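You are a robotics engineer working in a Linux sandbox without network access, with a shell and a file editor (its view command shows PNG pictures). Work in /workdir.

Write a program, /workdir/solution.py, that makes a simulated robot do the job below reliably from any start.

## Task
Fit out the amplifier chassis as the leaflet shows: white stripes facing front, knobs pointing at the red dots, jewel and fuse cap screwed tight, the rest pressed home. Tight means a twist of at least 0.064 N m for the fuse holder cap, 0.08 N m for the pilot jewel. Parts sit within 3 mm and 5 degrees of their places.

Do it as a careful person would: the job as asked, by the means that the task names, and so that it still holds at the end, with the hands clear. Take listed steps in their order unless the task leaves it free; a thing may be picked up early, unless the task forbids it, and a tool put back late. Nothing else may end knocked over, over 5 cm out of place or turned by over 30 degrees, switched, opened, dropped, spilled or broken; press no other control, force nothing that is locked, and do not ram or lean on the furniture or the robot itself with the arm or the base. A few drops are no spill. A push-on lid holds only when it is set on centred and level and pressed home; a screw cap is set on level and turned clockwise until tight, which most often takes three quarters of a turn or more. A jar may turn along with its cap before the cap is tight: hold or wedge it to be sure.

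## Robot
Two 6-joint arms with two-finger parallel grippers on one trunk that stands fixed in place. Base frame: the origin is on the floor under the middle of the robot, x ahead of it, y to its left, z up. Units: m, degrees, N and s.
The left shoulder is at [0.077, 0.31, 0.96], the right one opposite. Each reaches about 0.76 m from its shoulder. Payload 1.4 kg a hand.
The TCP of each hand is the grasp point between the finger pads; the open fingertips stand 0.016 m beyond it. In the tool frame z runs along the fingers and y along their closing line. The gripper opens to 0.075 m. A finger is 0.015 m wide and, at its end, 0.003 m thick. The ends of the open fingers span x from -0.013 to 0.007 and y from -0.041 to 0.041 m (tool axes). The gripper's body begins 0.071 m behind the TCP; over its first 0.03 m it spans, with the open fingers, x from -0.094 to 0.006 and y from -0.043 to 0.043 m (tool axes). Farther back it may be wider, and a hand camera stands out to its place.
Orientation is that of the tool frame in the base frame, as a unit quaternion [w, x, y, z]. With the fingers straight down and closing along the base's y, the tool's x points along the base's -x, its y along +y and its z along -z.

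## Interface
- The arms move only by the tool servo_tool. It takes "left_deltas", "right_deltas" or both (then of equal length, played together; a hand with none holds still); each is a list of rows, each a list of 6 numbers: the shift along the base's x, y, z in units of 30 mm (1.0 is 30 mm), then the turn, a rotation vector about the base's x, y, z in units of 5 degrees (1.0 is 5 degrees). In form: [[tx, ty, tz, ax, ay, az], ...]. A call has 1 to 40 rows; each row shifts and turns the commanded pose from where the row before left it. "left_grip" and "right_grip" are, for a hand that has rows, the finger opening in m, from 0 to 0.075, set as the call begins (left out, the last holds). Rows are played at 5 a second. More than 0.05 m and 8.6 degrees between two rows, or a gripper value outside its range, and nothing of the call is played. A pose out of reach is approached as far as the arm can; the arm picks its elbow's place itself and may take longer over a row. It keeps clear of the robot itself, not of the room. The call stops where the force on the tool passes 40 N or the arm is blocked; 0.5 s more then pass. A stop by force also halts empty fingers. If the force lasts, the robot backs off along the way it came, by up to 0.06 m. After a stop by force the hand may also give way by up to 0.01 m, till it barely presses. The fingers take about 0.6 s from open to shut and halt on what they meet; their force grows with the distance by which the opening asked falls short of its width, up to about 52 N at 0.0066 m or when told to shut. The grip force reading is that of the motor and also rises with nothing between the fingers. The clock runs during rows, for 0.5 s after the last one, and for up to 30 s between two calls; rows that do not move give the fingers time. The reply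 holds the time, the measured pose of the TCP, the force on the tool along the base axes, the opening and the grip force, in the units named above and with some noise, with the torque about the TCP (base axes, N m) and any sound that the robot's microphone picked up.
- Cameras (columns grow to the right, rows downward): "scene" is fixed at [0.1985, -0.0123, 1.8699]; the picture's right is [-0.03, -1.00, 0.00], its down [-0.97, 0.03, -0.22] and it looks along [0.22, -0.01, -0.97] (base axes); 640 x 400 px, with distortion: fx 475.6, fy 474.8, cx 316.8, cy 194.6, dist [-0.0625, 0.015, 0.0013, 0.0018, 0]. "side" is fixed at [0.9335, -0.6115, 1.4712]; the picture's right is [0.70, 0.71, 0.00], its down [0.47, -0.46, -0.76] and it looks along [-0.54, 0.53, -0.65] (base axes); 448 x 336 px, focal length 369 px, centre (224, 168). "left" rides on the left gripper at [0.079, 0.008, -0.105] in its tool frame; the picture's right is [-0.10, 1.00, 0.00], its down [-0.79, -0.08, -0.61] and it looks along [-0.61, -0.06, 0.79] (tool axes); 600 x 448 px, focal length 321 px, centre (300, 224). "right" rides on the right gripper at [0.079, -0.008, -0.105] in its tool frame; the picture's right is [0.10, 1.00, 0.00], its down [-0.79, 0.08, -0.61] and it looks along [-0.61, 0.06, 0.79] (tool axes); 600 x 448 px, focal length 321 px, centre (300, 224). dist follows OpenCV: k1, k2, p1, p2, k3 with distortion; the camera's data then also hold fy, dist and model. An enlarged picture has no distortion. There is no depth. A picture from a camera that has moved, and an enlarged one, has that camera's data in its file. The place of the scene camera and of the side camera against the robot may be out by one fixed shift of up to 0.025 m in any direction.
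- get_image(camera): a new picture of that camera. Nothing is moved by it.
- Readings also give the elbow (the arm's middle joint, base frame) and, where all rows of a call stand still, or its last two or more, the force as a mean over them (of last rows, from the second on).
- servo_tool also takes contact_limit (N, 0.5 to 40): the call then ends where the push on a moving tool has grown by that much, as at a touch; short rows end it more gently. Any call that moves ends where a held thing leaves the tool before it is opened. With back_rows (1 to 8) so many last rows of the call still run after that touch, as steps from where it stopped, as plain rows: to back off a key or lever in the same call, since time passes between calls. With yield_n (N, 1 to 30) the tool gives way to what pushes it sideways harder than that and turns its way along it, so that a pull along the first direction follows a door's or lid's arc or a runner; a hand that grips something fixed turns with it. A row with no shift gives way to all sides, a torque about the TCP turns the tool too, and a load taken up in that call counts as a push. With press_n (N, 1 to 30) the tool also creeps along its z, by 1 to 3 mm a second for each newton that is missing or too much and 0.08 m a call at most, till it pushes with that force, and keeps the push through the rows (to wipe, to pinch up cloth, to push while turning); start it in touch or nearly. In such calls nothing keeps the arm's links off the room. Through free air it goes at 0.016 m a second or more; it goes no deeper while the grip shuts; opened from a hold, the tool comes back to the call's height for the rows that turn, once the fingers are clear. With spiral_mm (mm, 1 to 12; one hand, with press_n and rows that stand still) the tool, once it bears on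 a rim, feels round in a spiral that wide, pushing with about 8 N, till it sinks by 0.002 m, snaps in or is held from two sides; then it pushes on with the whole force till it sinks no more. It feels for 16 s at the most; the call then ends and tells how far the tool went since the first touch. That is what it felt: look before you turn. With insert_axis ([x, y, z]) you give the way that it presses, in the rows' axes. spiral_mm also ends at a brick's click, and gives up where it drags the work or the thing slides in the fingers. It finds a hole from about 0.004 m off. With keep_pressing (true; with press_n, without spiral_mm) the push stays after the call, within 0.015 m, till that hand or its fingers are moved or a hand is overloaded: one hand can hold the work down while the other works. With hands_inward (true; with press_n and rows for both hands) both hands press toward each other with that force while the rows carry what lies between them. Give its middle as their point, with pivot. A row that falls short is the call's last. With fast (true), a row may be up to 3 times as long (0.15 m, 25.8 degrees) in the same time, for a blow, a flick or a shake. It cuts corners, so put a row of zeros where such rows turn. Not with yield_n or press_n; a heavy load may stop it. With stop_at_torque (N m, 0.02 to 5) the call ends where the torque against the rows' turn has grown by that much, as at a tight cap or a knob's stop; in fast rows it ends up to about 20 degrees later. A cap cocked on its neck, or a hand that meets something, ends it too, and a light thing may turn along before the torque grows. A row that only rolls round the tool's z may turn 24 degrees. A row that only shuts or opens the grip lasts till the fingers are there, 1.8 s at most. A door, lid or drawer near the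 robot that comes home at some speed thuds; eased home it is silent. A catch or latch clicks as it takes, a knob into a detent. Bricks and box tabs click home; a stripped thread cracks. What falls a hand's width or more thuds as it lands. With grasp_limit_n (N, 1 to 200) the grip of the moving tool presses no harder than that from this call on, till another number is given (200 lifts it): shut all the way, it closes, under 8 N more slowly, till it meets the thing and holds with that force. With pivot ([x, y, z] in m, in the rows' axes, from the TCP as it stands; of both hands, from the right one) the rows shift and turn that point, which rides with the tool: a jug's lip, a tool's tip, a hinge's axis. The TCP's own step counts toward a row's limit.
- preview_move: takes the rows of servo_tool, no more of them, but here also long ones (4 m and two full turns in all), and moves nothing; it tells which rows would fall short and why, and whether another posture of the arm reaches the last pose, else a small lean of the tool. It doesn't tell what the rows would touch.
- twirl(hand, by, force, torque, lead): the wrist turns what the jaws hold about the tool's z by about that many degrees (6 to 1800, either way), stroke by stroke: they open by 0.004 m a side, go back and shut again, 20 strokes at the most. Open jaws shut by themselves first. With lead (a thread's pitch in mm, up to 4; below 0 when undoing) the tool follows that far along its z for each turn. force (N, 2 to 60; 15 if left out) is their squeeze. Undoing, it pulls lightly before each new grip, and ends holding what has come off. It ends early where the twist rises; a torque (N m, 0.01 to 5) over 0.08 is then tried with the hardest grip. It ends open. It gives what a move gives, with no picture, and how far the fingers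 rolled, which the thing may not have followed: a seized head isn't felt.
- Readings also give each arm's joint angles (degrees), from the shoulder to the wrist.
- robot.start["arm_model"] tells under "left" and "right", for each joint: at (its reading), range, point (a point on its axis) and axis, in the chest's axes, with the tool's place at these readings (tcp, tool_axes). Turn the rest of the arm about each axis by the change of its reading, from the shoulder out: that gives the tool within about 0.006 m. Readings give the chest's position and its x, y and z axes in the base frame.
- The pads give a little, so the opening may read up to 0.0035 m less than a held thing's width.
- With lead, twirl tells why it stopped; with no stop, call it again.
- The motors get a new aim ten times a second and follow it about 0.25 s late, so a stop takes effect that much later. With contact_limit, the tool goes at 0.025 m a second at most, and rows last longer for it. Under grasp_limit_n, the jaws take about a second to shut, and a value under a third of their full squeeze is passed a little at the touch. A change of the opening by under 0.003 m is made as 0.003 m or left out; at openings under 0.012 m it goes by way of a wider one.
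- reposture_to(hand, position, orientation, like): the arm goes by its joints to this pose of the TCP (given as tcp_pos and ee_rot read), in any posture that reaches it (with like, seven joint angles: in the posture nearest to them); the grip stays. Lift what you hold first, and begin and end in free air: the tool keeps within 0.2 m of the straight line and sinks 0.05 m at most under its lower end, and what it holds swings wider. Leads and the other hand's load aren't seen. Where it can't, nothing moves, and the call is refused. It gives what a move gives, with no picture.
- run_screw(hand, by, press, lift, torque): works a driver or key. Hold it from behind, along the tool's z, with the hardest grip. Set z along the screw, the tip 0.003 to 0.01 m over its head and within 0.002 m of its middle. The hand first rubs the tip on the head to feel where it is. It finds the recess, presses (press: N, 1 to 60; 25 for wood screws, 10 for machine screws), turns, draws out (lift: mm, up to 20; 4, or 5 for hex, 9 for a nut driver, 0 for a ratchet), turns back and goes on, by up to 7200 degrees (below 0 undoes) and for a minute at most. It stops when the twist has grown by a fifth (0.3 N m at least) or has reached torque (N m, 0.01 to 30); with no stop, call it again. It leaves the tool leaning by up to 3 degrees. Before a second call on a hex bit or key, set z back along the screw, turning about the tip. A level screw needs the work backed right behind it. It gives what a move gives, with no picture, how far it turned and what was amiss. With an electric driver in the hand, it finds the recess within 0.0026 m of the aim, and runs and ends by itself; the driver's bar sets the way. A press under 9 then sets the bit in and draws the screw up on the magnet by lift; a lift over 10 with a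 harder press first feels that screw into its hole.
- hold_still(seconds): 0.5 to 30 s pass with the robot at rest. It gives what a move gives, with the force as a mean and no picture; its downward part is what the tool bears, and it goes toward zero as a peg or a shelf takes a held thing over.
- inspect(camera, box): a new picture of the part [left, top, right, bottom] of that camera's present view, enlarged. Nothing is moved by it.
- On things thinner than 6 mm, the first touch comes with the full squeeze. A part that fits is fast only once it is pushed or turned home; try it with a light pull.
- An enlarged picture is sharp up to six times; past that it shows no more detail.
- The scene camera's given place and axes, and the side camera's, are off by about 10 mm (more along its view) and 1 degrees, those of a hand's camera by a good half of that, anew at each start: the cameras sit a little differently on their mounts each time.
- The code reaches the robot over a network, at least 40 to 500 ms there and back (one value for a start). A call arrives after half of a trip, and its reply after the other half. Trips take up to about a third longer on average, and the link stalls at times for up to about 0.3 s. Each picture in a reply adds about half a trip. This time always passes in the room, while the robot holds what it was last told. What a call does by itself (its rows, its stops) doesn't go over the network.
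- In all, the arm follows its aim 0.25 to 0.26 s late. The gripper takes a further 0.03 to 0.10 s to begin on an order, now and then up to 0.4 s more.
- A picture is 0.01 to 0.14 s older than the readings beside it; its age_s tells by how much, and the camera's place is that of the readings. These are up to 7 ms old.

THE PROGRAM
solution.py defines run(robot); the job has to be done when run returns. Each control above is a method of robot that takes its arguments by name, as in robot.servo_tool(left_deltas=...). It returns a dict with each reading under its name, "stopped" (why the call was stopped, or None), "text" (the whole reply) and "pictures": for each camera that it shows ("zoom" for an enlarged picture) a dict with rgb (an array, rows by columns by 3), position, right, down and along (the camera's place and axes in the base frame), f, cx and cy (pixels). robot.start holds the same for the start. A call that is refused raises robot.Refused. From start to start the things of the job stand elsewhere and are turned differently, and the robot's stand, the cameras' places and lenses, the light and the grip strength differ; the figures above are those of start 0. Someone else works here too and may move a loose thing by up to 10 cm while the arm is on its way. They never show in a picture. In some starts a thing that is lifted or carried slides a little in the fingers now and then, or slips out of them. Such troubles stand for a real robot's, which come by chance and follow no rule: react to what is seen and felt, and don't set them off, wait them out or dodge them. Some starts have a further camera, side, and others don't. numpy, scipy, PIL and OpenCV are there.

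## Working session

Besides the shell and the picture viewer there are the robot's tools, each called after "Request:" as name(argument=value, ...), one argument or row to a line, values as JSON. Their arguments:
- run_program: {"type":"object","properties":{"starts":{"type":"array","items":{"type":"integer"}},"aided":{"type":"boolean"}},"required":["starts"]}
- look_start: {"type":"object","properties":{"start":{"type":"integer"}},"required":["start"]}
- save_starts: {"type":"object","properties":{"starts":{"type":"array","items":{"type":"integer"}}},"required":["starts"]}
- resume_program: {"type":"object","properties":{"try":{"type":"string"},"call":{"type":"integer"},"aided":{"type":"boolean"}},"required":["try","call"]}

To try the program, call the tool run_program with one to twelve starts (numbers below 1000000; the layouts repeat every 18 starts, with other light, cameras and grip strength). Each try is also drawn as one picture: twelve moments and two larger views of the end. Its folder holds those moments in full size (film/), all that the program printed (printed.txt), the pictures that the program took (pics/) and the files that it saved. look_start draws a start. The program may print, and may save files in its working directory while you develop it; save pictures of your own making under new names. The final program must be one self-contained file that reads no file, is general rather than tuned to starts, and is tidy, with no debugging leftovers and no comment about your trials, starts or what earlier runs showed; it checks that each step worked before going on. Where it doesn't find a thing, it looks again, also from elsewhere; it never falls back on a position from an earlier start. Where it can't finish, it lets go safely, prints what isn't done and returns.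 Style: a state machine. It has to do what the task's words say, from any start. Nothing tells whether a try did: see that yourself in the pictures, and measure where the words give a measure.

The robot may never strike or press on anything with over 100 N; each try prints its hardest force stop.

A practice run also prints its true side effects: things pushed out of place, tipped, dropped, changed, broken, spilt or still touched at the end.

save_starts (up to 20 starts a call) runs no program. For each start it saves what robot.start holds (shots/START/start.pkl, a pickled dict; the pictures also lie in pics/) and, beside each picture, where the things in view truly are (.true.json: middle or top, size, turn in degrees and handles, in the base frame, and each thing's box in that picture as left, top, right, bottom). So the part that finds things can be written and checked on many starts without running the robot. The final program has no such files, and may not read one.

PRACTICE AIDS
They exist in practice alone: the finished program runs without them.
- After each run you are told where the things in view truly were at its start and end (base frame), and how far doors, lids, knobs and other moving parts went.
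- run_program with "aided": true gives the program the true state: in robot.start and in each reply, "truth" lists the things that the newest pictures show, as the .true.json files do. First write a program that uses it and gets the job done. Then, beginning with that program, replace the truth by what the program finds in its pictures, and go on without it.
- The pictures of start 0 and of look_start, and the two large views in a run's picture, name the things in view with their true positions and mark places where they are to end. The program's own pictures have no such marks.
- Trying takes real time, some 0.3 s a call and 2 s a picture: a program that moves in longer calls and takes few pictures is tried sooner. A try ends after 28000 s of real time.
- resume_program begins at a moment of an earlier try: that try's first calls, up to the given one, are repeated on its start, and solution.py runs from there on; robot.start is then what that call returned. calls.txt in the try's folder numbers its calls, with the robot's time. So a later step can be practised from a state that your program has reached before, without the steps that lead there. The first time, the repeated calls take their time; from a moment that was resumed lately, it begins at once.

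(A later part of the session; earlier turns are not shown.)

Request:
run_program(
  starts=[100,101,102,103,104,105,106,107,108,109,110,111],
  aided=true,
)

```text
start 100: the program ran to its end; ended at 1992 s after 1197 calls; force stops 0; side effects: none; picture: runs/034_start100/film.png
truly, at the start (base frame, m): mains fuse middle [0.463, -0.195, 0.761], turned -90.0 degrees; rectifier tube middle [0.611, 0.515, 0.759], turned 77.0 degrees; power tube middle [0.656, 0.267, 0.755], turned -55.0 degrees; power tube middle [0.503, 0.31, 0.791], turned -90.0 degrees; preamp tube middle [0.339, 0.358, 0.75], turned -90.0 degrees; preamp tube middle [0.469, 0.482, 0.75], turned -130.0 degrees; preamp tube middle [0.369, 0.462, 0.75], turned 179.0 degrees; tube shield middle [0.682, -0.169, 0.754], turned -116.0 degrees; tube shield middle [0.603, -0.148, 0.754], turned 92.0 degrees; tube shield middle [0.58, -0.335, 0.769], turned 137.0 degrees; can capacitor middle [0.503, 0.4, 0.786], turned -90.0 degrees; pilot bulb middle [0.463, -0.275, 0.76], turned -90.0 degrees; fuse holder cap middle [0.384, -0.215, 0.766], turned -27.0 degrees; pilot jewel middle [0.407, -0.314, 0.768], turned 36.0 degrees; pointer knob middle [0.525, -0.195, 0.765], turned -90.0 degrees; pointer knob middle [0.525, -0.255, 0.765], turned -90.0 degrees
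truly, at the end (base frame, m): rectifier tube middle [0.645, 0.1, 0.854], turned -92.0 degrees; power tube middle [0.645, -0.024, 0.844], turned -90.0 degrees; power tube middle [0.645, 0.038, 0.844], turned -90.0 degrees; preamp tube middle [0.583, -0.056, 0.829], turned 103.0 degrees; preamp tube middle [0.583, 0.07, 0.829], turned 174.0 degrees; preamp tube middle [0.583, 0.007, 0.829], turned -135.0 degrees; tube shield middle [0.583, 0.007, 0.83], turned 150.0 degrees; tube shield middle [0.583, -0.056, 0.83], turned 4.0 degrees; tube shield middle [0.583, 0.069, 0.831], turned -167.0 degrees; can capacitor middle [0.573, 0.175, 0.839], turned -91.0 degrees; fuse holder cap middle [0.517, 0.2, 0.812], turned 27.0 degrees; pilot jewel middle [0.523, 0.125, 0.818], turned 179.0 degrees; pointer knob middle [0.525, -0.086, 0.81], turned -90.0 degrees; pointer knob middle [0.525, -0.024, 0.81], turned -90.0 degrees; pointer knob middle [0.525, 0.038, 0.81], turned -91.0 degrees
The chassis is fitted out.

start 101: the program ran to its end; ended at 957 s after 497 calls; force stops 0; side effects: none; picture: runs/034_start101/film.png
truly, at the start (base frame, m): mains fuse middle [0.463, -0.295, 0.761], turned -90.0 degrees; rectifier tube middle [0.583, 0.3, 0.801], turned -90.0 degrees; power tube middle [0.671, 0.213, 0.755], turned 180.0 degrees; power tube middle [0.503, 0.21, 0.791], turned -90.0 degrees; preamp tube middle [0.537, 0.376, 0.75], turned -135.0 degrees; preamp tube middle [0.468, 0.388, 0.75], turned 76.0 degrees; preamp tube middle [0.383, 0.364, 0.75], turned 100.0 degrees; tube shield middle [0.665, -0.357, 0.754], turned -138.0 degrees; tube shield middle [0.657, -0.308, 0.753], turned -86.0 degrees; tube shield middle [0.327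, -0.424, 0.761], turned -142.0 degrees; can capacitor middle [0.503, 0.3, 0.786], turned -90.0 degrees; pilot bulb middle [0.463, -0.375, 0.76], turned -90.0 degrees; fuse holder cap middle [0.403, -0.315, 0.766], turned -90.0 degrees; pilot jewel middle [0.389, -0.385, 0.767], turned -115.0 degrees; pointer knob middle [0.525, -0.295, 0.765], turned -90.0 degrees; pointer knob middle [0.525, -0.355, 0.765], turned -90.0 degrees
truly, at the end (base frame, m): rectifier tube middle [0.645, 0.0, 0.854], turned -90.0 degrees; power tube middle [0.645, -0.062, 0.844], turned -90.0 degrees; power tube middle [0.503, 0.21, 0.791], turned -90.0 degrees; preamp tube middle [0.537, 0.376, 0.75], turned -135.0 degrees; preamp tube middle [0.468, 0.388, 0.75], turned 76.0 degrees; preamp tube middle [0.383, 0.364, 0.75], turned 100.0 degrees; tube shield middle [0.665, -0.357, 0.754], turned -138.0 degrees; tube shield middle [0.657, -0.308, 0.753], turned -86.0 degrees; tube shield middle [0.327, -0.424, 0.761], turned -142.0 degrees; can capacitor middle [0.503, 0.3, 0.786], turned -90.0 degrees; pilot bulb middle [0.463, -0.375, 0.76], turned -90.0 degrees; fuse holder cap middle [0.403, -0.315, 0.766], turned -90.0 degrees; pilot jewel middle [0.389, -0.385, 0.767], turned -115.0 degrees; pointer knob middle [0.525, -0.295, 0.765], turned -90.0 degrees; pointer knob middle [0.525, -0.355, 0.765], turned -90.0 degrees; pointer knob middle [0.521, -0.398, 0.765], turned 73.0 degrees
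Not done: power tube, preamp tube, preamp tube, preamp tube, tube shield, tube shield, tube shield, pilot bulb, mains fuse, can capacitor, pilot jewel, fuse holder cap, pointer knob, pointer knob, pointer knob

start 102: the program ran to its end; ended at 1155 s after 658 calls; force stops 0; side effects: none; picture: runs/034_start102/film.png
truly, at the start (base frame, m): rectifier tube middle [0.568, 0.299, 0.801], turned -89.0 degrees; power tube middle [0.68, 0.229, 0.755], turned -6.0 degrees; power tube middle [0.49, 0.207, 0.791], turned -89.0 degrees; preamp tube middle [0.502, 0.379, 0.75], turned 45.0 degrees; preamp tube middle [0.392, 0.378, 0.75], turned -27.0 degrees; preamp tube middle [0.322, 0.253, 0.75], turned 77.0 degrees; tube shield middle [0.683, -0.355, 0.754], turned 135.0 degrees; tube shield middle [0.605, -0.346, 0.77], turned -168.0 degrees; tube shield middle [0.342, -0.295, 0.77], turned -171.0 degrees; can capacitor middle [0.488, 0.297, 0.786], turned -89.0 degrees; pilot bulb middle [0.453, -0.377, 0.76], turned -88.0 degrees; fuse holder cap middle [0.391, -0.319, 0.766], turned -88.0 degrees; pilot jewel middle [0.393, -0.404, 0.772], turned -88.0 degrees; pointer knob middle [0.513, -0.295, 0.765], turned -88.0 degrees; pointer knob middle [0.514, -0.355, 0.765], turned -88.0 degrees; pointer knob middle [0.507, -0.425, 0.765], turned 14.0 degrees
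truly, at the end (base frame, m): mains fuse middle [0.45, -0.297, 0.761], turned -88.0 degrees; rectifier tube middle [0.645, 0.0, 0.854], turned -90.0 degrees; power tube middle [0.645, -0.124, 0.844], turned -90.0 degrees; power tube middle [0.645, -0.062, 0.844], turned -90.0 degrees; preamp tube middle [0.583, -0.03, 0.829], turned 104.0 degrees; preamp tube middle [0.583, -0.093, 0.829], turned -175.0 degrees; preamp tube middle [0.588, -0.162, 0.836], turned -167.0 degrees; tube shield middle [0.683, -0.355, 0.754], turned 135.0 degrees; tube shield middle [0.605, -0.346, 0.77], turned -168.0 degrees; tube shield middle [0.342, -0.295, 0.77], turned -171.0 degrees; can capacitor middle [0.488, 0.297, 0.786], turned -89.0 degrees; pilot bulb middle [0.453, -0.377, 0.76], turned -88.0 degrees; fuse holder cap middle [0.391, -0.319, 0.766], turned -88.0 degrees; pilot jewel middle [0.393, -0.404, 0.772], turned -88.0 degrees; pointer knob middle [0.513, -0.295, 0.765], turned -88.0 degrees; pointer knob middle [0.514, -0.355, 0.765], turned -88.0 degrees
Not done: preamp tube, tube shield, tube shield, tube shield, pilot bulb, mains fuse, can capacitor, pilot jewel, fuse holder cap, pointer knob, pointer knob, pointer knob

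start 103: the program ran to its end; ended at 2226 s after 1199 calls; force stops 0; side effects: none; picture: runs/034_start103/film.png
truly, at the start (base frame, m): mains fuse middle [0.463, -0.195, 0.761], turned -90.0 degrees; rectifier tube middle [0.451, 0.47, 0.758], turned -4.0 degrees; power tube middle [0.665, 0.356, 0.755], turned -175.0 degrees; power tube middle [0.508, 0.311, 0.791], turned -87.0 degrees; preamp tube middle [0.367, 0.465, 0.75], turned 151.0 degrees; preamp tube middle [0.416, 0.351, 0.779], turned -87.0 degrees; preamp tube middle [0.325, 0.303, 0.75], turned -141.0 degrees; tube shield middle [0.649, -0.26, 0.754], turned -87.0 degrees; tube shield middle [0.659, -0.185, 0.754], turned -74.0 degrees; tube shield middle [0.574, -0.324, 0.77], turned 132.0 degrees; can capacitor middle [0.503, 0.401, 0.786], turned -87.0 degrees; pilot bulb middle [0.463, -0.275, 0.76], turned -90.0 degrees; fuse holder cap middle [0.403, -0.215, 0.766], turned -90.0 degrees; pilot jewel middle [0.403, -0.3, 0.772], turned -90.0 degrees; pointer knob middle [0.525, -0.195, 0.765], turned -90.0 degrees; pointer knob middle [0.506, -0.248, 0.765], turned 6.0 degrees
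truly, at the end (base frame, m): rectifier tube middle [0.645, 0.1, 0.854], turned -90.0 degrees; power tube middle [0.645, -0.024, 0.844], turned -90.0 degrees; power tube middle [0.645, 0.038, 0.844], turned -90.0 degrees; preamp tube middle [0.583, 0.007, 0.829], turned 150.0 degrees; preamp tube middle [0.583, 0.07, 0.829], turned -60.0 degrees; preamp tube middle [0.583, -0.056, 0.829], turned -145.0 degrees; tube shield middle [0.583, 0.007, 0.83], turned 115.0 degrees; tube shield middle [0.583, -0.056, 0.83], turned 176.0 degrees; tube shield middle [0.583, 0.07, 0.83], turned -171.0 degrees; can capacitor middle [0.573, 0.175, 0.839], turned -90.0 degrees; fuse holder cap middle [0.517, 0.2, 0.812], turned -36.0 degrees; pilot jewel middle [0.523, 0.125, 0.818], turned 13.0 degrees; pointer knob middle [0.525, -0.024, 0.81], turned -91.0 degrees; pointer knob middle [0.525, -0.086, 0.81], turned -91.0 degrees; pointer knob middle [0.525, 0.038, 0.81], turned -90.0 degrees
The chassis is fitted out.

start 104: the program ran to its end; ended at 1844 s after 1224 calls; force stops 0; side effects: none; picture: runs/034_start104/film.png
truly, at the start (base frame, m): mains fuse middle [0.463, -0.195, 0.761], turned -90.0 degrees; rectifier tube middle [0.395, 0.481, 0.758], turned -10.0 degrees; power tube middle [0.648, 0.305, 0.755], turned 165.0 degrees; power tube middle [0.483, 0.297, 0.791], turned -90.0 degrees; preamp tube middle [0.573, 0.464, 0.75], turned 179.0 degrees; preamp tube middle [0.394, 0.342, 0.779], turned -90.0 degrees; preamp tube middle [0.393, 0.282, 0.779], turned -90.0 degrees; tube shield middle [0.652, -0.255, 0.753], turned -30.0 degrees; tube shield middle [0.595, -0.208, 0.77], turned 103.0 degrees; tube shield middle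 [0.637, -0.333, 0.768], turned -77.0 degrees; can capacitor middle [0.484, 0.387, 0.786], turned -90.0 degrees; pilot bulb middle [0.463, -0.275, 0.76], turned -90.0 degrees; fuse holder cap middle [0.403, -0.215, 0.766], turned -90.0 degrees; pilot jewel middle [0.403, -0.3, 0.772], turned -90.0 degrees; pointer knob middle [0.525, -0.195, 0.765], turned -90.0 degrees; pointer knob middle [0.525, -0.255, 0.765], turned -90.0 degrees
truly, at the end (base frame, m): mains fuse middle [0.516, 0.2, 0.802], turned -45.0 degrees; rectifier tube middle [0.645, 0.1, 0.854], turned -89.0 degrees; power tube middle [0.645, -0.024, 0.844], turned -91.0 degrees; power tube middle [0.645, 0.038, 0.844], turned -90.0 degrees; preamp tube middle [0.583, -0.056, 0.829], turned -146.0 degrees; preamp tube middle [0.583, 0.07, 0.829], turned -60.0 degrees; preamp tube middle [0.583, 0.007, 0.829], turned -60.0 degrees; tube shield middle [0.583, -0.056, 0.83], turned -156.0 degrees; tube shield middle [0.583, 0.007, 0.83], turned 108.0 degrees; tube shield middle [0.583, 0.07, 0.83], turned 178.0 degrees; can capacitor middle [0.573, 0.175, 0.839], turned -90.0 degrees; pilot bulb middle [0.523, 0.125, 0.812], turned -4.0 degrees; fuse holder cap middle [0.517, 0.2, 0.812], turned -37.0 degrees; pilot jewel middle [0.523, 0.125, 0.818], turned 15.0 degrees; pointer knob middle [0.525, -0.086, 0.81], turned -91.0 degrees; pointer knob middle [0.525, -0.024, 0.81], turned -92.0 degrees
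The chassis is fitted out.

start 105: the program ran to its end; ended at 1580 s after 1047 calls; force stops 0; side effects: none; picture: runs/034_start105/film.png
truly, at the start (base frame, m): mains fuse middle [0.449, -0.207, 0.761], turned -87.0 degrees; rectifier tube middle [0.39, 0.478, 0.758], turned -3.0 degrees; power tube middle [0.583, 0.31, 0.791], turned -90.0 degrees; power tube middle [0.503, 0.31, 0.791], turned -90.0 degrees; preamp tube middle [0.324, 0.427, 0.75], turned 170.0 degrees; preamp tube middle [0.474, 0.478, 0.75], turned 117.0 degrees; preamp tube middle [0.413, 0.295, 0.779], turned -90.0 degrees; tube shield middle [0.601, -0.217, 0.77], turned -2.0 degrees; tube shield middle [0.578, -0.259, 0.787], turned -87.0 degrees; tube shield middle [0.625, -0.417, 0.754], turned 107.0 degrees; can capacitor middle [0.503, 0.4, 0.786], turned -90.0 degrees; pilot bulb middle [0.454, -0.286, 0.76], turned -87.0 degrees; fuse holder cap middle [0.391, -0.23, 0.766], turned -87.0 degrees; pilot jewel middle [0.396, -0.315, 0.772], turned -87.0 degrees; pointer knob middle [0.512, -0.203, 0.765], turned -87.0 degrees; pointer knob middle [0.515, -0.263, 0.765], turned -87.0 degrees
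truly, at the end (base frame, m): rectifier tube middle [0.645, 0.1, 0.854], turned -91.0 degrees; power tube middle [0.645, -0.024, 0.844], turned -91.0 degrees; power tube middle [0.645, 0.038, 0.844], turned -89.0 degrees; preamp tube middle [0.583, 0.007, 0.829], turned -154.0 degrees; preamp tube middle [0.583, -0.056, 0.829], turned 86.0 degrees; preamp tube middle [0.583, 0.07, 0.829], turned -158.0 degrees; tube shield middle [0.583, 0.007, 0.83], turned 177.0 degrees; tube shield middle [0.583, 0.07, 0.83], turned -107.0 degrees; tube shield middle [0.583, -0.056, 0.83], turned -157.0 degrees; can capacitor middle [0.572, 0.175, 0.839], turned -90.0 degrees; pilot bulb middle [0.523, 0.125, 0.812], turned -91.0 degrees; fuse holder cap middle [0.517, 0.2, 0.812], turned -34.0 degrees; pilot jewel middle [0.523, 0.125, 0.818], turned -43.0 degrees; pointer knob middle [0.525, -0.024, 0.81], turned -91.0 degrees; pointer knob middle [0.525, 0.038, 0.81], turned -91.0 degrees; pointer knob middle [0.525, -0.086, 0.81], turned -91.0 degrees
The chassis is fitted out.

start 106: the program ran to its end; ended at 1869 s after 1122 calls; force stops 0; side effects: none; picture: runs/034_start106/film.png
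truly, at the start (base frame, m): mains fuse middle [0.463, -0.195, 0.761], turned -90.0 degrees; rectifier tube middle [0.576, 0.489, 0.758], turned 22.0 degrees; power tube middle [0.707, 0.327, 0.755], turned 37.0 degrees; power tube middle [0.499, 0.308, 0.791], turned -90.0 degrees; preamp tube middle [0.439, 0.468, 0.75], turned 71.0 degrees; preamp tube middle [0.382, 0.468, 0.75], turned 55.0 degrees; preamp tube middle [0.409, 0.293, 0.779], turned -90.0 degrees; tube shield middle [0.682, -0.266, 0.754], turned 114.0 degrees; tube shield middle [0.593, -0.222, 0.77], turned 4.0 degrees; tube shield middle [0.579, -0.333, 0.769], turned 130.0 degrees; can capacitor middle [0.499, 0.398, 0.786], turned -90.0 degrees; pilot bulb middle [0.463, -0.275, 0.76], turned -90.0 degrees; fuse holder cap middle [0.403, -0.215, 0.766], turned -90.0 degrees; pilot jewel middle [0.403, -0.3, 0.772], turned -90.0 degrees; pointer knob middle [0.525, -0.195, 0.765], turned -90.0 degrees; pointer knob middle [0.525, -0.255, 0.765], turned -90.0 degrees
truly, at the end (base frame, m): rectifier tube middle [0.645, 0.1, 0.854], turned -91.0 degrees; power tube middle [0.645, -0.024, 0.844], turned -91.0 degrees; power tube middle [0.645, 0.038, 0.844], turned -90.0 degrees; preamp tube middle [0.583, -0.056, 0.829], turned -114.0 degrees; preamp tube middle [0.583, 0.007, 0.829], turned 166.0 degrees; preamp tube middle [0.583, 0.07, 0.829], turned -170.0 degrees; tube shield middle [0.583, -0.056, 0.83], turned 148.0 degrees; tube shield middle [0.583, 0.07, 0.83], turned 171.0 degrees; tube shield middle [0.583, 0.007, 0.83], turned -172.0 degrees; can capacitor middle [0.573, 0.175, 0.839], turned -91.0 degrees; pilot bulb middle [0.523, 0.125, 0.812], turned -12.0 degrees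; fuse holder cap middle [0.517, 0.2, 0.812], turned -36.0 degrees; pilot jewel middle [0.523, 0.125, 0.818], turned 4.0 degrees; pointer knob middle [0.525, -0.086, 0.81], turned -91.0 degrees; pointer knob middle [0.525, 0.038, 0.81], turned -91.0 degrees; pointer knob middle [0.525, -0.024, 0.81], turned -91.0 degrees
The chassis is fitted out.

start 107: the program ran to its end; ended at 2466 s after 1380 calls; force stops 0; side effects: none; picture: runs/034_start107/film.png
truly, at the start (base frame, m): rectifier tube middle [0.6, 0.386, 0.758], turned -25.0 degrees; power tube middle [0.666, 0.196, 0.756], turned 80.0 degrees; power tube middle [0.503, 0.21, 0.791], turned -90.0 degrees; preamp tube middle [0.496, 0.363, 0.75], turned 166.0 degrees; preamp tube middle [0.332, 0.187, 0.75], turned 168.0 degrees; preamp tube middle [0.375, 0.372, 0.75], turned 93.0 degrees; tube shield middle [0.678, -0.265, 0.754], turned -140.0 degrees; tube shield middle [0.572, -0.326, 0.77], turned -96.0 degrees; tube shield middle [0.384, -0.559, 0.754], turned -108.0 degrees; can capacitor middle [0.503, 0.3, 0.786], turned -90.0 degrees; pilot bulb middle [0.456, -0.376, 0.76], turned -94.0 degrees; fuse holder cap middle [0.382, -0.312, 0.766], turned 124.0 degrees; pilot jewel middle [0.395, -0.397, 0.772], turned -94.0 degrees; pointer knob middle [0.524, -0.3, 0.765], turned -94.0 degrees; pointer knob middle [0.52, -0.36, 0.765], turned -94.0 degrees; pointer knob middle [0.516, -0.42, 0.765], turned -94.0 degrees
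truly, at the end (base frame, m): rectifier tube middle [0.645, 0.0, 0.854], turned -90.0 degrees; power tube middle [0.645, -0.124, 0.844], turned -90.0 degrees; power tube middle [0.645, -0.062, 0.844], turned -90.0 degrees; preamp tube middle [0.583, -0.156, 0.829], turned -107.0 degrees; preamp tube middle [0.583, -0.03, 0.829], turned 160.0 degrees; preamp tube middle [0.583, -0.093, 0.829], turned -82.0 degrees; tube shield middle [0.583, -0.156, 0.83], turned -175.0 degrees; tube shield middle [0.583, -0.093, 0.83], turned 45.0 degrees; tube shield middle [0.583, -0.03, 0.83], turned 39.0 degrees; can capacitor middle [0.574, 0.075, 0.84], turned -89.0 degrees; fuse holder cap middle [0.517, 0.1, 0.812], turned -142.0 degrees; pilot jewel middle [0.523, 0.025, 0.818], turned 0.0 degrees; pointer knob middle [0.525, -0.062, 0.81], turned -91.0 degrees; pointer knob middle [0.525, -0.124, 0.81], turned -90.0 degrees; pointer knob middle [0.525, -0.186, 0.81], turned -90.0 degrees
The chassis is fitted out.

start 108: the program ran to its end; ended at 1866 s after 1240 calls; force stops 0; side effects: none; picture: runs/034_start108/film.png
truly, at the start (base frame, m): mains fuse middle [0.463, -0.195, 0.761], turned -90.0 degrees; rectifier tube middle [0.415, 0.473, 0.758], turned -171.0 degrees; power tube middle [0.681, 0.33, 0.755], turned -14.0 degrees; power tube middle [0.503, 0.31, 0.791], turned -90.0 degrees; preamp tube middle [0.413, 0.415, 0.779], turned -90.0 degrees; preamp tube middle [0.339, 0.452, 0.75], turned 62.0 degrees; preamp tube middle [0.636, 0.457, 0.75], turned 100.0 degrees; tube shield middle [0.597, -0.23, 0.77], turned -65.0 degrees; tube shield middle [0.695, -0.286, 0.754], turned 127.0 degrees; tube shield middle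 [0.472, -0.409, 0.754], turned 22.0 degrees; can capacitor middle [0.503, 0.4, 0.786], turned -90.0 degrees; pilot bulb middle [0.463, -0.275, 0.76], turned -90.0 degrees; fuse holder cap middle [0.388, -0.233, 0.766], turned 76.0 degrees; pilot jewel middle [0.403, -0.3, 0.772], turned -90.0 degrees; pointer knob middle [0.525, -0.195, 0.765], turned -90.0 degrees; pointer knob middle [0.525, -0.255, 0.765], turned -90.0 degrees
truly, at the end (base frame, m): rectifier tube middle [0.645, 0.1, 0.854], turned -90.0 degrees; power tube middle [0.645, -0.024, 0.844], turned -90.0 degrees; power tube middle [0.645, 0.038, 0.844], turned -90.0 degrees; preamp tube middle [0.583, 0.07, 0.829], turned -79.0 degrees; preamp tube middle [0.583, 0.007, 0.829], turned 179.0 degrees; preamp tube middle [0.583, -0.056, 0.829], turned -104.0 degrees; tube shield middle [0.583, -0.056, 0.83], turned 84.0 degrees; tube shield middle [0.583, 0.07, 0.83], turned -133.0 degrees; tube shield middle [0.583, 0.007, 0.83], turned -72.0 degrees; can capacitor middle [0.573, 0.175, 0.839], turned -91.0 degrees; fuse holder cap middle [0.517, 0.2, 0.812], turned 128.0 degrees; pilot jewel middle [0.523, 0.125, 0.818], turned -104.0 degrees; pointer knob middle [0.525, -0.086, 0.81], turned -91.0 degrees; pointer knob middle [0.525, -0.024, 0.81], turned -91.0 degrees; pointer knob middle [0.525, 0.038, 0.81], turned -90.0 degrees
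The chassis is fitted out.

start 109: the program ran to its end; ended at 1915 s after 1123 calls; force stops 0; side effects: none; picture: runs/034_start109/film.png
truly, at the start (base frame, m): mains fuse middle [0.463, -0.245, 0.761], turned -90.0 degrees; rectifier tube middle [0.611, 0.492, 0.759], turned -83.0 degrees; power tube middle [0.687, 0.291, 0.755], turned 169.0 degrees; power tube middle [0.503, 0.26, 0.791], turned -90.0 degrees; preamp tube middle [0.336, 0.335, 0.75], turned -102.0 degrees; preamp tube middle [0.486, 0.441, 0.75], turned 138.0 degrees; preamp tube middle [0.442, 0.44, 0.75], turned 171.0 degrees; tube shield middle [0.685, -0.276, 0.754], turned -159.0 degrees; tube shield middle [0.615, -0.224, 0.769], turned 2.0 degrees; tube shield middle [0.582, -0.418, 0.754], turned 9.0 degrees; can capacitor middle [0.503, 0.35, 0.786], turned -90.0 degrees; pilot bulb middle [0.463, -0.325, 0.76], turned -90.0 degrees; fuse holder cap middle [0.422, -0.263, 0.766], turned -90.0 degrees; pilot jewel middle [0.406, -0.334, 0.767], turned 64.0 degrees; pointer knob middle [0.525, -0.245, 0.765], turned -90.0 degrees; pointer knob middle [0.525, -0.305, 0.765], turned -90.0 degrees
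truly, at the end (base frame, m): rectifier tube middle [0.645, 0.05, 0.854], turned -90.0 degrees; power tube middle [0.645, -0.074, 0.844], turned -91.0 degrees; power tube middle [0.645, -0.012, 0.844], turned -91.0 degrees; preamp tube middle [0.583, -0.106, 0.829], turned 150.0 degrees; preamp tube middle [0.583, 0.02, 0.829], turned 168.0 degrees; preamp tube middle [0.583, -0.043, 0.829], turned -175.0 degrees; tube shield middle [0.583, -0.043, 0.83], turned 124.0 degrees; tube shield middle [0.583, 0.02, 0.83], turned -165.0 degrees; tube shield middle [0.583, -0.106, 0.83], turned 75.0 degrees; can capacitor middle [0.573, 0.125, 0.839], turned -90.0 degrees; pilot bulb middle [0.523, 0.075, 0.812], turned -20.0 degrees; fuse holder cap middle [0.517, 0.15, 0.812], turned -5.0 degrees; pilot jewel middle [0.523, 0.075, 0.818], turned 179.0 degrees; pointer knob middle [0.525, -0.074, 0.81], turned -91.0 degrees; pointer knob middle [0.525, -0.012, 0.81], turned -91.0 degrees; pointer knob middle [0.525, -0.136, 0.81], turned -91.0 degrees
The chassis is fitted out.

start 110: the program ran to its end; ended at 1912 s after 1249 calls; force stops 0; side effects: none; picture: runs/034_start110/film.png
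truly, at the start (base frame, m): rectifier tube middle [0.561, 0.368, 0.794], turned 51.0 degrees; power tube middle [0.672, 0.161, 0.755], turned -107.0 degrees; power tube middle [0.503, 0.21, 0.791], turned -90.0 degrees; preamp tube middle [0.427, 0.388, 0.75], turned 134.0 degrees; preamp tube middle [0.488, 0.373, 0.75], turned -176.0 degrees; preamp tube middle [0.638, 0.373, 0.75], turned 11.0 degrees; tube shield middle [0.685, -0.347, 0.753], turned -1.0 degrees; tube shield middle [0.629, -0.366, 0.765], turned -38.0 degrees; tube shield middle [0.542, -0.525, 0.754], turned 45.0 degrees; can capacitor middle [0.503, 0.3, 0.786], turned -90.0 degrees; pilot bulb middle [0.453, -0.376, 0.76], turned -94.0 degrees; fuse holder cap middle [0.397, -0.312, 0.766], turned -94.0 degrees; pilot jewel middle [0.389, -0.412, 0.767], turned 118.0 degrees; pointer knob middle [0.521, -0.3, 0.765], turned -94.0 degrees; pointer knob middle [0.517, -0.36, 0.765], turned -94.0 degrees; pointer knob middle [0.513, -0.42, 0.765], turned -94.0 degrees
truly, at the end (base frame, m): rectifier tube middle [0.645, 0.0, 0.854], turned -91.0 degrees; power tube middle [0.645, -0.124, 0.844], turned -89.0 degrees; power tube middle [0.645, -0.062, 0.844], turned -91.0 degrees; preamp tube middle [0.583, -0.03, 0.829], turned 148.0 degrees; preamp tube middle [0.583, -0.156, 0.829], turned 33.0 degrees; preamp tube middle [0.583, -0.093, 0.829], turned -33.0 degrees; tube shield middle [0.583, -0.156, 0.83], turned 121.0 degrees; tube shield middle [0.583, -0.093, 0.83], turned -171.0 degrees; tube shield middle [0.583, -0.03, 0.83], turned 157.0 degrees; can capacitor middle [0.573, 0.075, 0.839], turned -91.0 degrees; fuse holder cap middle [0.517, 0.1, 0.812], turned 90.0 degrees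; pilot jewel middle [0.523, 0.025, 0.818], turned -167.0 degrees; pointer knob middle [0.525, -0.062, 0.81], turned -91.0 degrees; pointer knob middle [0.525, -0.124, 0.81], turned -90.0 degrees; pointer knob middle [0.525, -0.186, 0.81], turned -90.0 degrees
The chassis is fitted out.

start 111: the program ran to its end; ended at 2091 s after 1203 calls; force stops 0; side effects: none; picture: runs/034_start111/film.png
truly, at the start (base frame, m): mains fuse middle [0.463, -0.095, 0.761], turned -90.0 degrees; rectifier tube middle [0.512, 0.578, 0.758], turned 173.0 degrees; power tube middle [0.693, 0.427, 0.755], turned -90.0 degrees; power tube middle [0.503, 0.41, 0.791], turned -90.0 degrees; preamp tube middle [0.336, 0.547, 0.75], turned -123.0 degrees; preamp tube middle [0.413, 0.455, 0.779], turned -90.0 degrees; preamp tube middle [0.339, 0.383, 0.75], turned -90.0 degrees; tube shield middle [0.62, -0.046, 0.753], turned 93.0 degrees; tube shield middle [0.605, -0.132, 0.769], turned 90.0 degrees; tube shield middle [0.635, -0.215, 0.769], turned -58.0 degrees; can capacitor middle [0.503, 0.5, 0.786], turned -90.0 degrees; pilot bulb middle [0.463, -0.175, 0.76], turned -90.0 degrees; fuse holder cap middle [0.387, -0.115, 0.766], turned -67.0 degrees; pilot jewel middle [0.405, -0.185, 0.767], turned -107.0 degrees; pointer knob middle [0.525, -0.095, 0.765], turned -90.0 degrees; pointer knob middle [0.525, -0.155, 0.765], turned -90.0 degrees
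truly, at the end (base frame, m): mains fuse middle [0.517, 0.3, 0.802], turned -47.0 degrees; rectifier tube middle [0.645, 0.2, 0.854], turned -90.0 degrees; power tube middle [0.645, 0.076, 0.844], turned -89.0 degrees; power tube middle [0.645, 0.138, 0.844], turned -90.0 degrees; preamp tube middle [0.583, 0.107, 0.829], turned -142.0 degrees; preamp tube middle [0.583, 0.17, 0.829], turned -148.0 degrees; preamp tube middle [0.583, 0.044, 0.829], turned -157.0 degrees; tube shield middle [0.583, 0.044, 0.83], turned 112.0 degrees; tube shield middle [0.583, 0.17, 0.83], turned -151.0 degrees; tube shield middle [0.583, 0.107, 0.83], turned 155.0 degrees; can capacitor middle [0.573, 0.275, 0.839], turned -91.0 degrees; pilot bulb middle [0.523, 0.225, 0.812], turned -55.0 degrees; fuse holder cap middle [0.517, 0.3, 0.812], turned -162.0 degrees; pilot jewel middle [0.523, 0.225, 0.818], turned 129.0 degrees; pointer knob middle [0.525, 0.138, 0.81], turned -90.0 degrees; pointer knob middle [0.525, 0.014, 0.81], turned -90.0 degrees
The chassis is fitted out.
```

```bash
cd /workdir; for s in 100 101 102 103 104 105 106 107 108 109 110 111; do echo "--- $s: $(grep -c '^!!' runs/034_start$s/trace.txt) troubles, $(grep -c snap runs/034_start$s/trace.txt) snaps, $(grep -c thud runs/034_start$s/trace.txt) thuds"; grep '^!!' runs/034_start$s/trace.txt | cut -c1-110 | head -5; done
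```

```text
--- 100: 0 troubles, 14 snaps, 0 thuds
--- 101: 0 troubles, 2 snaps, 0 thuds
--- 102: 0 troubles, 5 snaps, 0 thuds
--- 103: 1 troubles, 14 snaps, 0 thuds
!! Trouble something is in the hand's way #99
--- 104: 0 troubles, 14 snaps, 0 thuds
--- 105: 0 troubles, 14 snaps, 0 thuds
--- 106: 0 troubles, 14 snaps, 0 thuds
--- 107: 2 troubles, 14 snaps, 0 thuds
!! Trouble the part does not go in #701
!! Trouble the part can't go in as it is held #854
--- 108: 1 troubles, 14 snaps, 0 thuds
!! Trouble the part can't go in as it is held #479
--- 109: 2 troubles, 14 snaps, 1 thuds
!! Trouble something is in the hand's way #230
!! Stopped stopped in row 11 (right hand): the held thing left the tool; the commanded pose is now the measure
--- 110: 2 troubles, 14 snaps, 0 thuds
!! Trouble the part can't go in as it is held #681
!! Trouble the fingers missed the part #1019
--- 111: 0 troubles, 14 snaps, 0 thuds
```

```bash
cd /workdir; grep -n "== " runs/034_start101/trace.txt | awk '{print $2,$3,$5}' | tr '\n' ';' | cut -c1-1500; echo; n=$(grep -n '^!!' runs/034_start101/trace.txt | head -1 | cut -d: -f1); sed -n "$((n-22)),$((n+45))p" runs/034_start101/trace.txt | cut -c1-190
```

```text
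calibrate rectifier #0;survey rectifier #62;choose rectifier #69;pick rectifier #70;seat rectifier #79;inspect rectifier #95;fasten rectifier #98;inspect rectifier #109;fasten rectifier #112;inspect rectifier #122;tick_off rectifier #125;survey power #125;choose power #134;pick power #136;put_down power #144;survey power #152;choose power #161;pick power #163;seat power #173;inspect power #188;fasten power #191;inspect power #202;fasten power #205;inspect power #214;fasten power #217;inspect power #228;fasten power #231;inspect power #242;fasten power #245;inspect power #256;fasten power #259;inspect power #271;tick_off power #274;survey power #274;choose power #283;look_around power #284;choose power #286;look_around power #286;choose power #291;pick power #291;survey power #293;choose power #302;look_around power #303;choose power #305;look_around power #305;choose power #310;pick power #310;survey power #312;choose power #321;look_around power #322;choose power #324;look_around power #324;choose power #329;pick power #329;survey power #331;choose power #340;look_around power #341;choose power #343;look_around power #343;choose power #348;pick power #348;survey power #350;choose power #359;look_around power #360;choose power #362;look_around power #362;choose power #367;pick power #367;survey power #369;choose power #378;look_around power #379;choose power #381;look_around power #381;choose power #386;pick power #386;survey power #388;choose power #397;look_around power #39
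sed: invalid option -- '2'
Usage: sed [OPTION]... {script-only-if-no-other-script} [input-file]...

  -n, --quiet, --silent
                 suppress automatic printing of pattern space
      --debug
                 annotate program execution
  -e script, --expression=script
                 add the script to the commands to be executed
  -f script-file, --file=script-file
                 add the contents of script-file to the commands to be executed
  --follow-symlinks
                 follow symlinks when processing in place
  -i[SUFFIX], --in-place[=SUFFIX]
                 edit files in place (makes backup if SUFFIX supplied)
  -l N, --line-length=N
                 specify the desired line-wrap length for the 'l' command
  --posix
                 disable all GNU extensions.
  -E, -r, --regexp-extended
                 use extended regular expressions in the script
                 (for portability use POSIX -E).
  -s, --separate
                 consider files as separate rather than as a single,
                 continuous long stream.
      --sandbox
                 operate in sandbox mode (disable e/r/w commands).
  -u, --unbuffered
                 load minimal amounts of data from the input files and flush
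                 the output buffers more often
  -z, --null-data
                 separate lines by NUL characters
      --help     display this help and exit
      --version  output version information and exit

If no -e, --expression, -f, or --file option is given, then the first
non-option argument is taken as the sed script to interpret.  All
remaining arguments are names of input files; if no input files are
specified, then the standard input is read.

GNU sed home page: <https://www.gnu.org/software/sed/>.
General help using GNU software: <https://www.gnu.org/gethelp/>.
```

```bash
cd /workdir; n=$(grep -n '== survey power tube #125' runs/034_start101/trace.txt | cut -d: -f1); grep -n "power tube" runs/034_start101/trace.txt | grep -v "==" | cut -c1-200 | head -32; echo; grep -A22 '== inspect power tube #188' runs/034_start101/trace.txt | cut -c1-170;  grep angle runs/034_start101/trace.txt | tr '\n' ' '
```

```text
30:  search power tube [ 87.8 263.1 -42.2] ax [-0.13 -0.99 -0.02] e0.32 c0.68 s1.00 ERR [1.8 0.1 0.8] tilt 91/92 yaw 180.0
31:  search power tube [-279.4 -372.   -42.4] ax [ 0.99 -0.11 -0.04] e0.15 c0.59 s0.75 ERR [-197.4 -632.   -35.4] tilt 92/0 yaw -90.0
106:  refit power tube [ 87.6 263.2 -42.3] ax [-0.15 -0.99 -0.03] e0.37 c0.71 s1.00 moved [-0.1  0.  -0.1] 1d ERR [1.6 0.2 0.7] tilt 92/92 yaw 180.0
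107:  seen power tube [ 87.7 263.2 -42.3] ax [-0.15 -0.99 -0.03] e0.37 c0.71 s1.00 moved [ 0.  0. -0.] 0d ERR [1.7 0.2 0.7] tilt 92/92 yaw 180.0
108:  refit power tube [-280.7 -373.9  -42.1] ax [ 1.    0.03 -0.05] e0.07 c0.20 s1.00 moved [-1.3 -1.9  0.3] 8d ERR [-198.7 -633.9  -35.1] tilt 93/0 yaw -90.0
109:  seen power tube [-280.8 -374.1  -42.4] ax [ 1.    0.03 -0.06] e0.07 c0.21 s1.00 moved [-0.  -0.2 -0.3] 1d ERR [-198.8 -634.1  -35.4] tilt 93/0 yaw -90.0
110:plan power tube [ 88. 263. -42.] left slant 100 tool [-10.   0.  21.] roll 0.34 start 1.81 total 5.26 via [-210.  -50.  -42.] [-0. -1.  0.]
112:  refit power tube [ 87.5 263.7 -42.4] ax [-0.14 -0.99 -0.04] e0.27 c0.66 s1.00 moved [-0.2  0.5 -0.1] 1d ERR [1.5 0.7 0.6] tilt 92/92 yaw 180.0
113:  seen power tube [ 87.3 264.5 -42. ] ax [-0.13 -0.99 -0.04] e0.30 c0.60 s1.00 moved [-0.2  0.8  0.4] 1d ERR [1.3 1.5 1. ] tilt 92/92 yaw 180.0
127:  gone power tube e0.02 c0.56 s1.00
128:  search power tube [-208.7  -53.3  -42. ] ax [ 0.01 -1.   -0.  ] e0.41 c0.61 s1.00 ERR [ 1.3 -0.3 -0. ] tilt 90/92 yaw -17.0
129:  search power tube [-263.4 -368.1  -29.5] ax [ 1.   -0.05  0.06] e0.11 c0.41 s0.91 ERR [ -53.4 -315.1   12.5] tilt 87/92 yaw -17.0
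131:  refit power tube [-209.5  -53.4  -42. ] ax [ 0. -1. -0.] e0.38 c0.59 s0.99 moved [-0.8 -0.1  0. ] 1d ERR [ 0.5 -0.4 -0. ] tilt 90/92 yaw -17.0
132:  seen power tube [-209.5  -53.5  -42.5] ax [ 0. -1.  0.] e0.38 c0.60 s0.99 moved [ 0.  -0.1 -0.5] 1d ERR [ 0.5 -0.5 -0.5] tilt 90/92 yaw -17.0
133:  refit power tube [-264.4 -368.   -29.8] ax [ 1.   -0.06  0.06] e0.08 c0.26 s1.00 moved [-1.   0.1 -0.2] 1d ERR [ -54.4 -315.    12.2] tilt 87/92 yaw -17.0
134:  seen power tube [-264.5 -368.1  -29.8] ax [ 1.   -0.07  0.06] e0.08 c0.29 s1.00 moved [-0.1 -0.   0. ] 1d ERR [ -54.5 -315.1   12.2] tilt 87/92 yaw -17.0
135:plan power tube [-210.  -53.  -42.] right slant 56 tool [-5.  0. 60.] roll 0.00 start 0.24 total 0.96 direct
137:  refit power tube [-210.   -53.   -42.4] ax [ 0.   -1.   -0.03] e0.25 c0.58 s1.00 moved [-0.5  0.4 -0.4] 2d ERR [-0.  -0.  -0.4] tilt 92/92 yaw -17.0
138:  seen power tube [-210.5  -52.7  -43.2] ax [ 0.01 -1.   -0.02] e0.29 c0.59 s1.00 moved [-0.5  0.4 -0.8] 1d ERR [-0.5  0.3 -1.2] tilt 91/92 yaw -17.0
146:  held power tube [ 58.5 -14.7  79.2] ax [ 0.   -0.01  1.  ] e0.30 c0.67 s0.99 moved [-0.5  0.5  0.3] 1d ERR [0.5 1.3 0.2] tilt 0/1 yaw -168.0
153:  held power tube [ 60.8 -10.5  46.6] ax [-0.01  0.    1.  ] e0.31 c0.71 s0.96 moved [ 0.1  0.7 -0.1] 0d ERR [ 0.8  1.5 -0.4] tilt 1/0 yaw -168.0
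156:  seated power tube [ 59.3 -11.5  48. ] ax [-0.02  0.    1.  ] e0.19 c0.83 s0.99 moved [-0.7  0.5  1.5] 1d ERR [-0.7  0.5  1. ] tilt 1/0 yaw -170.0
169:  seated power tube [ 59.2 -12.   47.9] ax [-0.02 -0.    1.  ] e0.24 c0.92 s0.99 moved [-0.8 -0.   1.1] 1d ERR [-0.8 -0.   0.9] tilt 1/0 yaw 115.0
182:  seated power tube [ 59.1 -11.7  47.4] ax [-0.02  0.    1.  ] e0.23 c0.90 s0.99 moved [-0.9  0.3  0.7] 1d ERR [-0.9  0.3  0.4] tilt 1/0 yaw 40.0
195:  seated power tube [ 59.  -12.4  48. ] ax [-0.02 -0.    1.  ] e0.19 c0.81 s0.99 moved [-1.  -0.4  1.5] 1d ERR [-1.  -0.4  1. ] tilt 1/0 yaw -30.0
208:  seated power tube [ 59.2 -11.9  47.6] ax [-0.02  0.    1.  ] e0.22 c0.84 s0.99 moved [-0.8  0.1  0.8] 1d ERR [-0.8  0.1  0.6] tilt 1/0 yaw -106.0
221:  seated power tube [ 58.6 -12.1  48.3] ax [-0.03 -0.    1.  ] e0.24 c0.77 s0.99 moved [-1.4 -0.1  1.8] 2d ERR [-1.4 -0.1  1.3] tilt 2/0 yaw -89.0
241:  seated power tube [ 59.  -11.7  46.5] ax [-0.02  0.    1.  ] e0.24 c0.79 s0.99 moved [-1.   0.3 -0.4] 1d ERR [-1.   0.3  0.5] tilt 1/0 yaw -90.0
247:  search power tube [-289.5 -371.1  -42.4] ax [ 0.99 -0.11 -0.04] e0.12 c0.69 s0.64 ERR [-349.5 -359.1  -88.4] tilt 92/0 yaw -90.0
249:  refit power tube [-280.8 -373.7  -42.2] ax [ 1.    0.02 -0.04] e0.06 c0.21 s1.00 moved [ 8.7 -2.6  0.2] 7d ERR [-340.8 -361.7  -88.2] tilt 92/0 yaw -90.0
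250:  seen power tube [-280.8 -373.8  -42.3] ax [ 1.    0.02 -0.05] e0.06 c0.21 s1.00 moved [ 0.  -0.1 -0.1] 1d ERR [-340.8 -361.8  -88.3] tilt 93/0 yaw -90.0
252:  search power tube none

== inspect power tube #188 t=354
  bearings right 9 [0. 0. 0. 0. 0. 0.]
  seated power tube [ 59.3 -11.5  48. ] ax [-0.02  0.    1.  ] e0.19 c0.83 s0.99 moved [-0.7  0.5  1.5] 1d ERR [-0.7  0.5  1. ] tilt 1/0 yaw -170.0
  stripe 0.12 at -64.0
  angle 140.0
== fasten power tube #191 t=356
  stroke -80 of -140 right slant 49 [-0.  1. 58.]
    approach 36 off [ 2.  -2.2  2.6  0.  -0.4 -0.1]
    approach 23 off [-1.2  0.5  0.5  0.1  0.2  0.1]
    approach 11 off [ 0.8  0.8  0.1  0.1 -0.1  0.1]
    approach 0 off [-0.8 -0.  -0.   0.   0.1 -0. ]
  grip 28.1 of 28.4 off [-0.3 -0.2  0.1 -0.1  0.2 -0.3]
    twist left -0.3
== inspect power tube #202 t=379
  bearings right 10 [-0.  -0.  -0.1  0.   0.  -0. ]
  seated power tube [ 59.2 -12.   47.9] ax [-0.02 -0.    1.  ] e0.24 c0.92 s0.99 moved [-0.8 -0.   1.1] 1d ERR [-0.8 -0.   0.9] tilt 1/0 yaw 115.0
  stripe 0.29 at 70.5
  angle 140.0
== fasten power tube #205 t=381
  stroke -80 of -140 right slant 49 [-0.  1. 58.]
    approach 36 off [-0.8 -3.1  2.2  0.1 -0.2 -0.2]
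    approach 23 off [ 0.8  1.1  0.5  0.1 -0.1 -0.1]
    approach 11 off [-0.2 -0.   0.1  0.   0.1  0.1]
  angle 27.6   angle 1.1   angle 0.3   angle 140.0   angle 140.0   angle 70.8   angle 140.0   angle -16.4   angle 1.1   angle -0.1 
```

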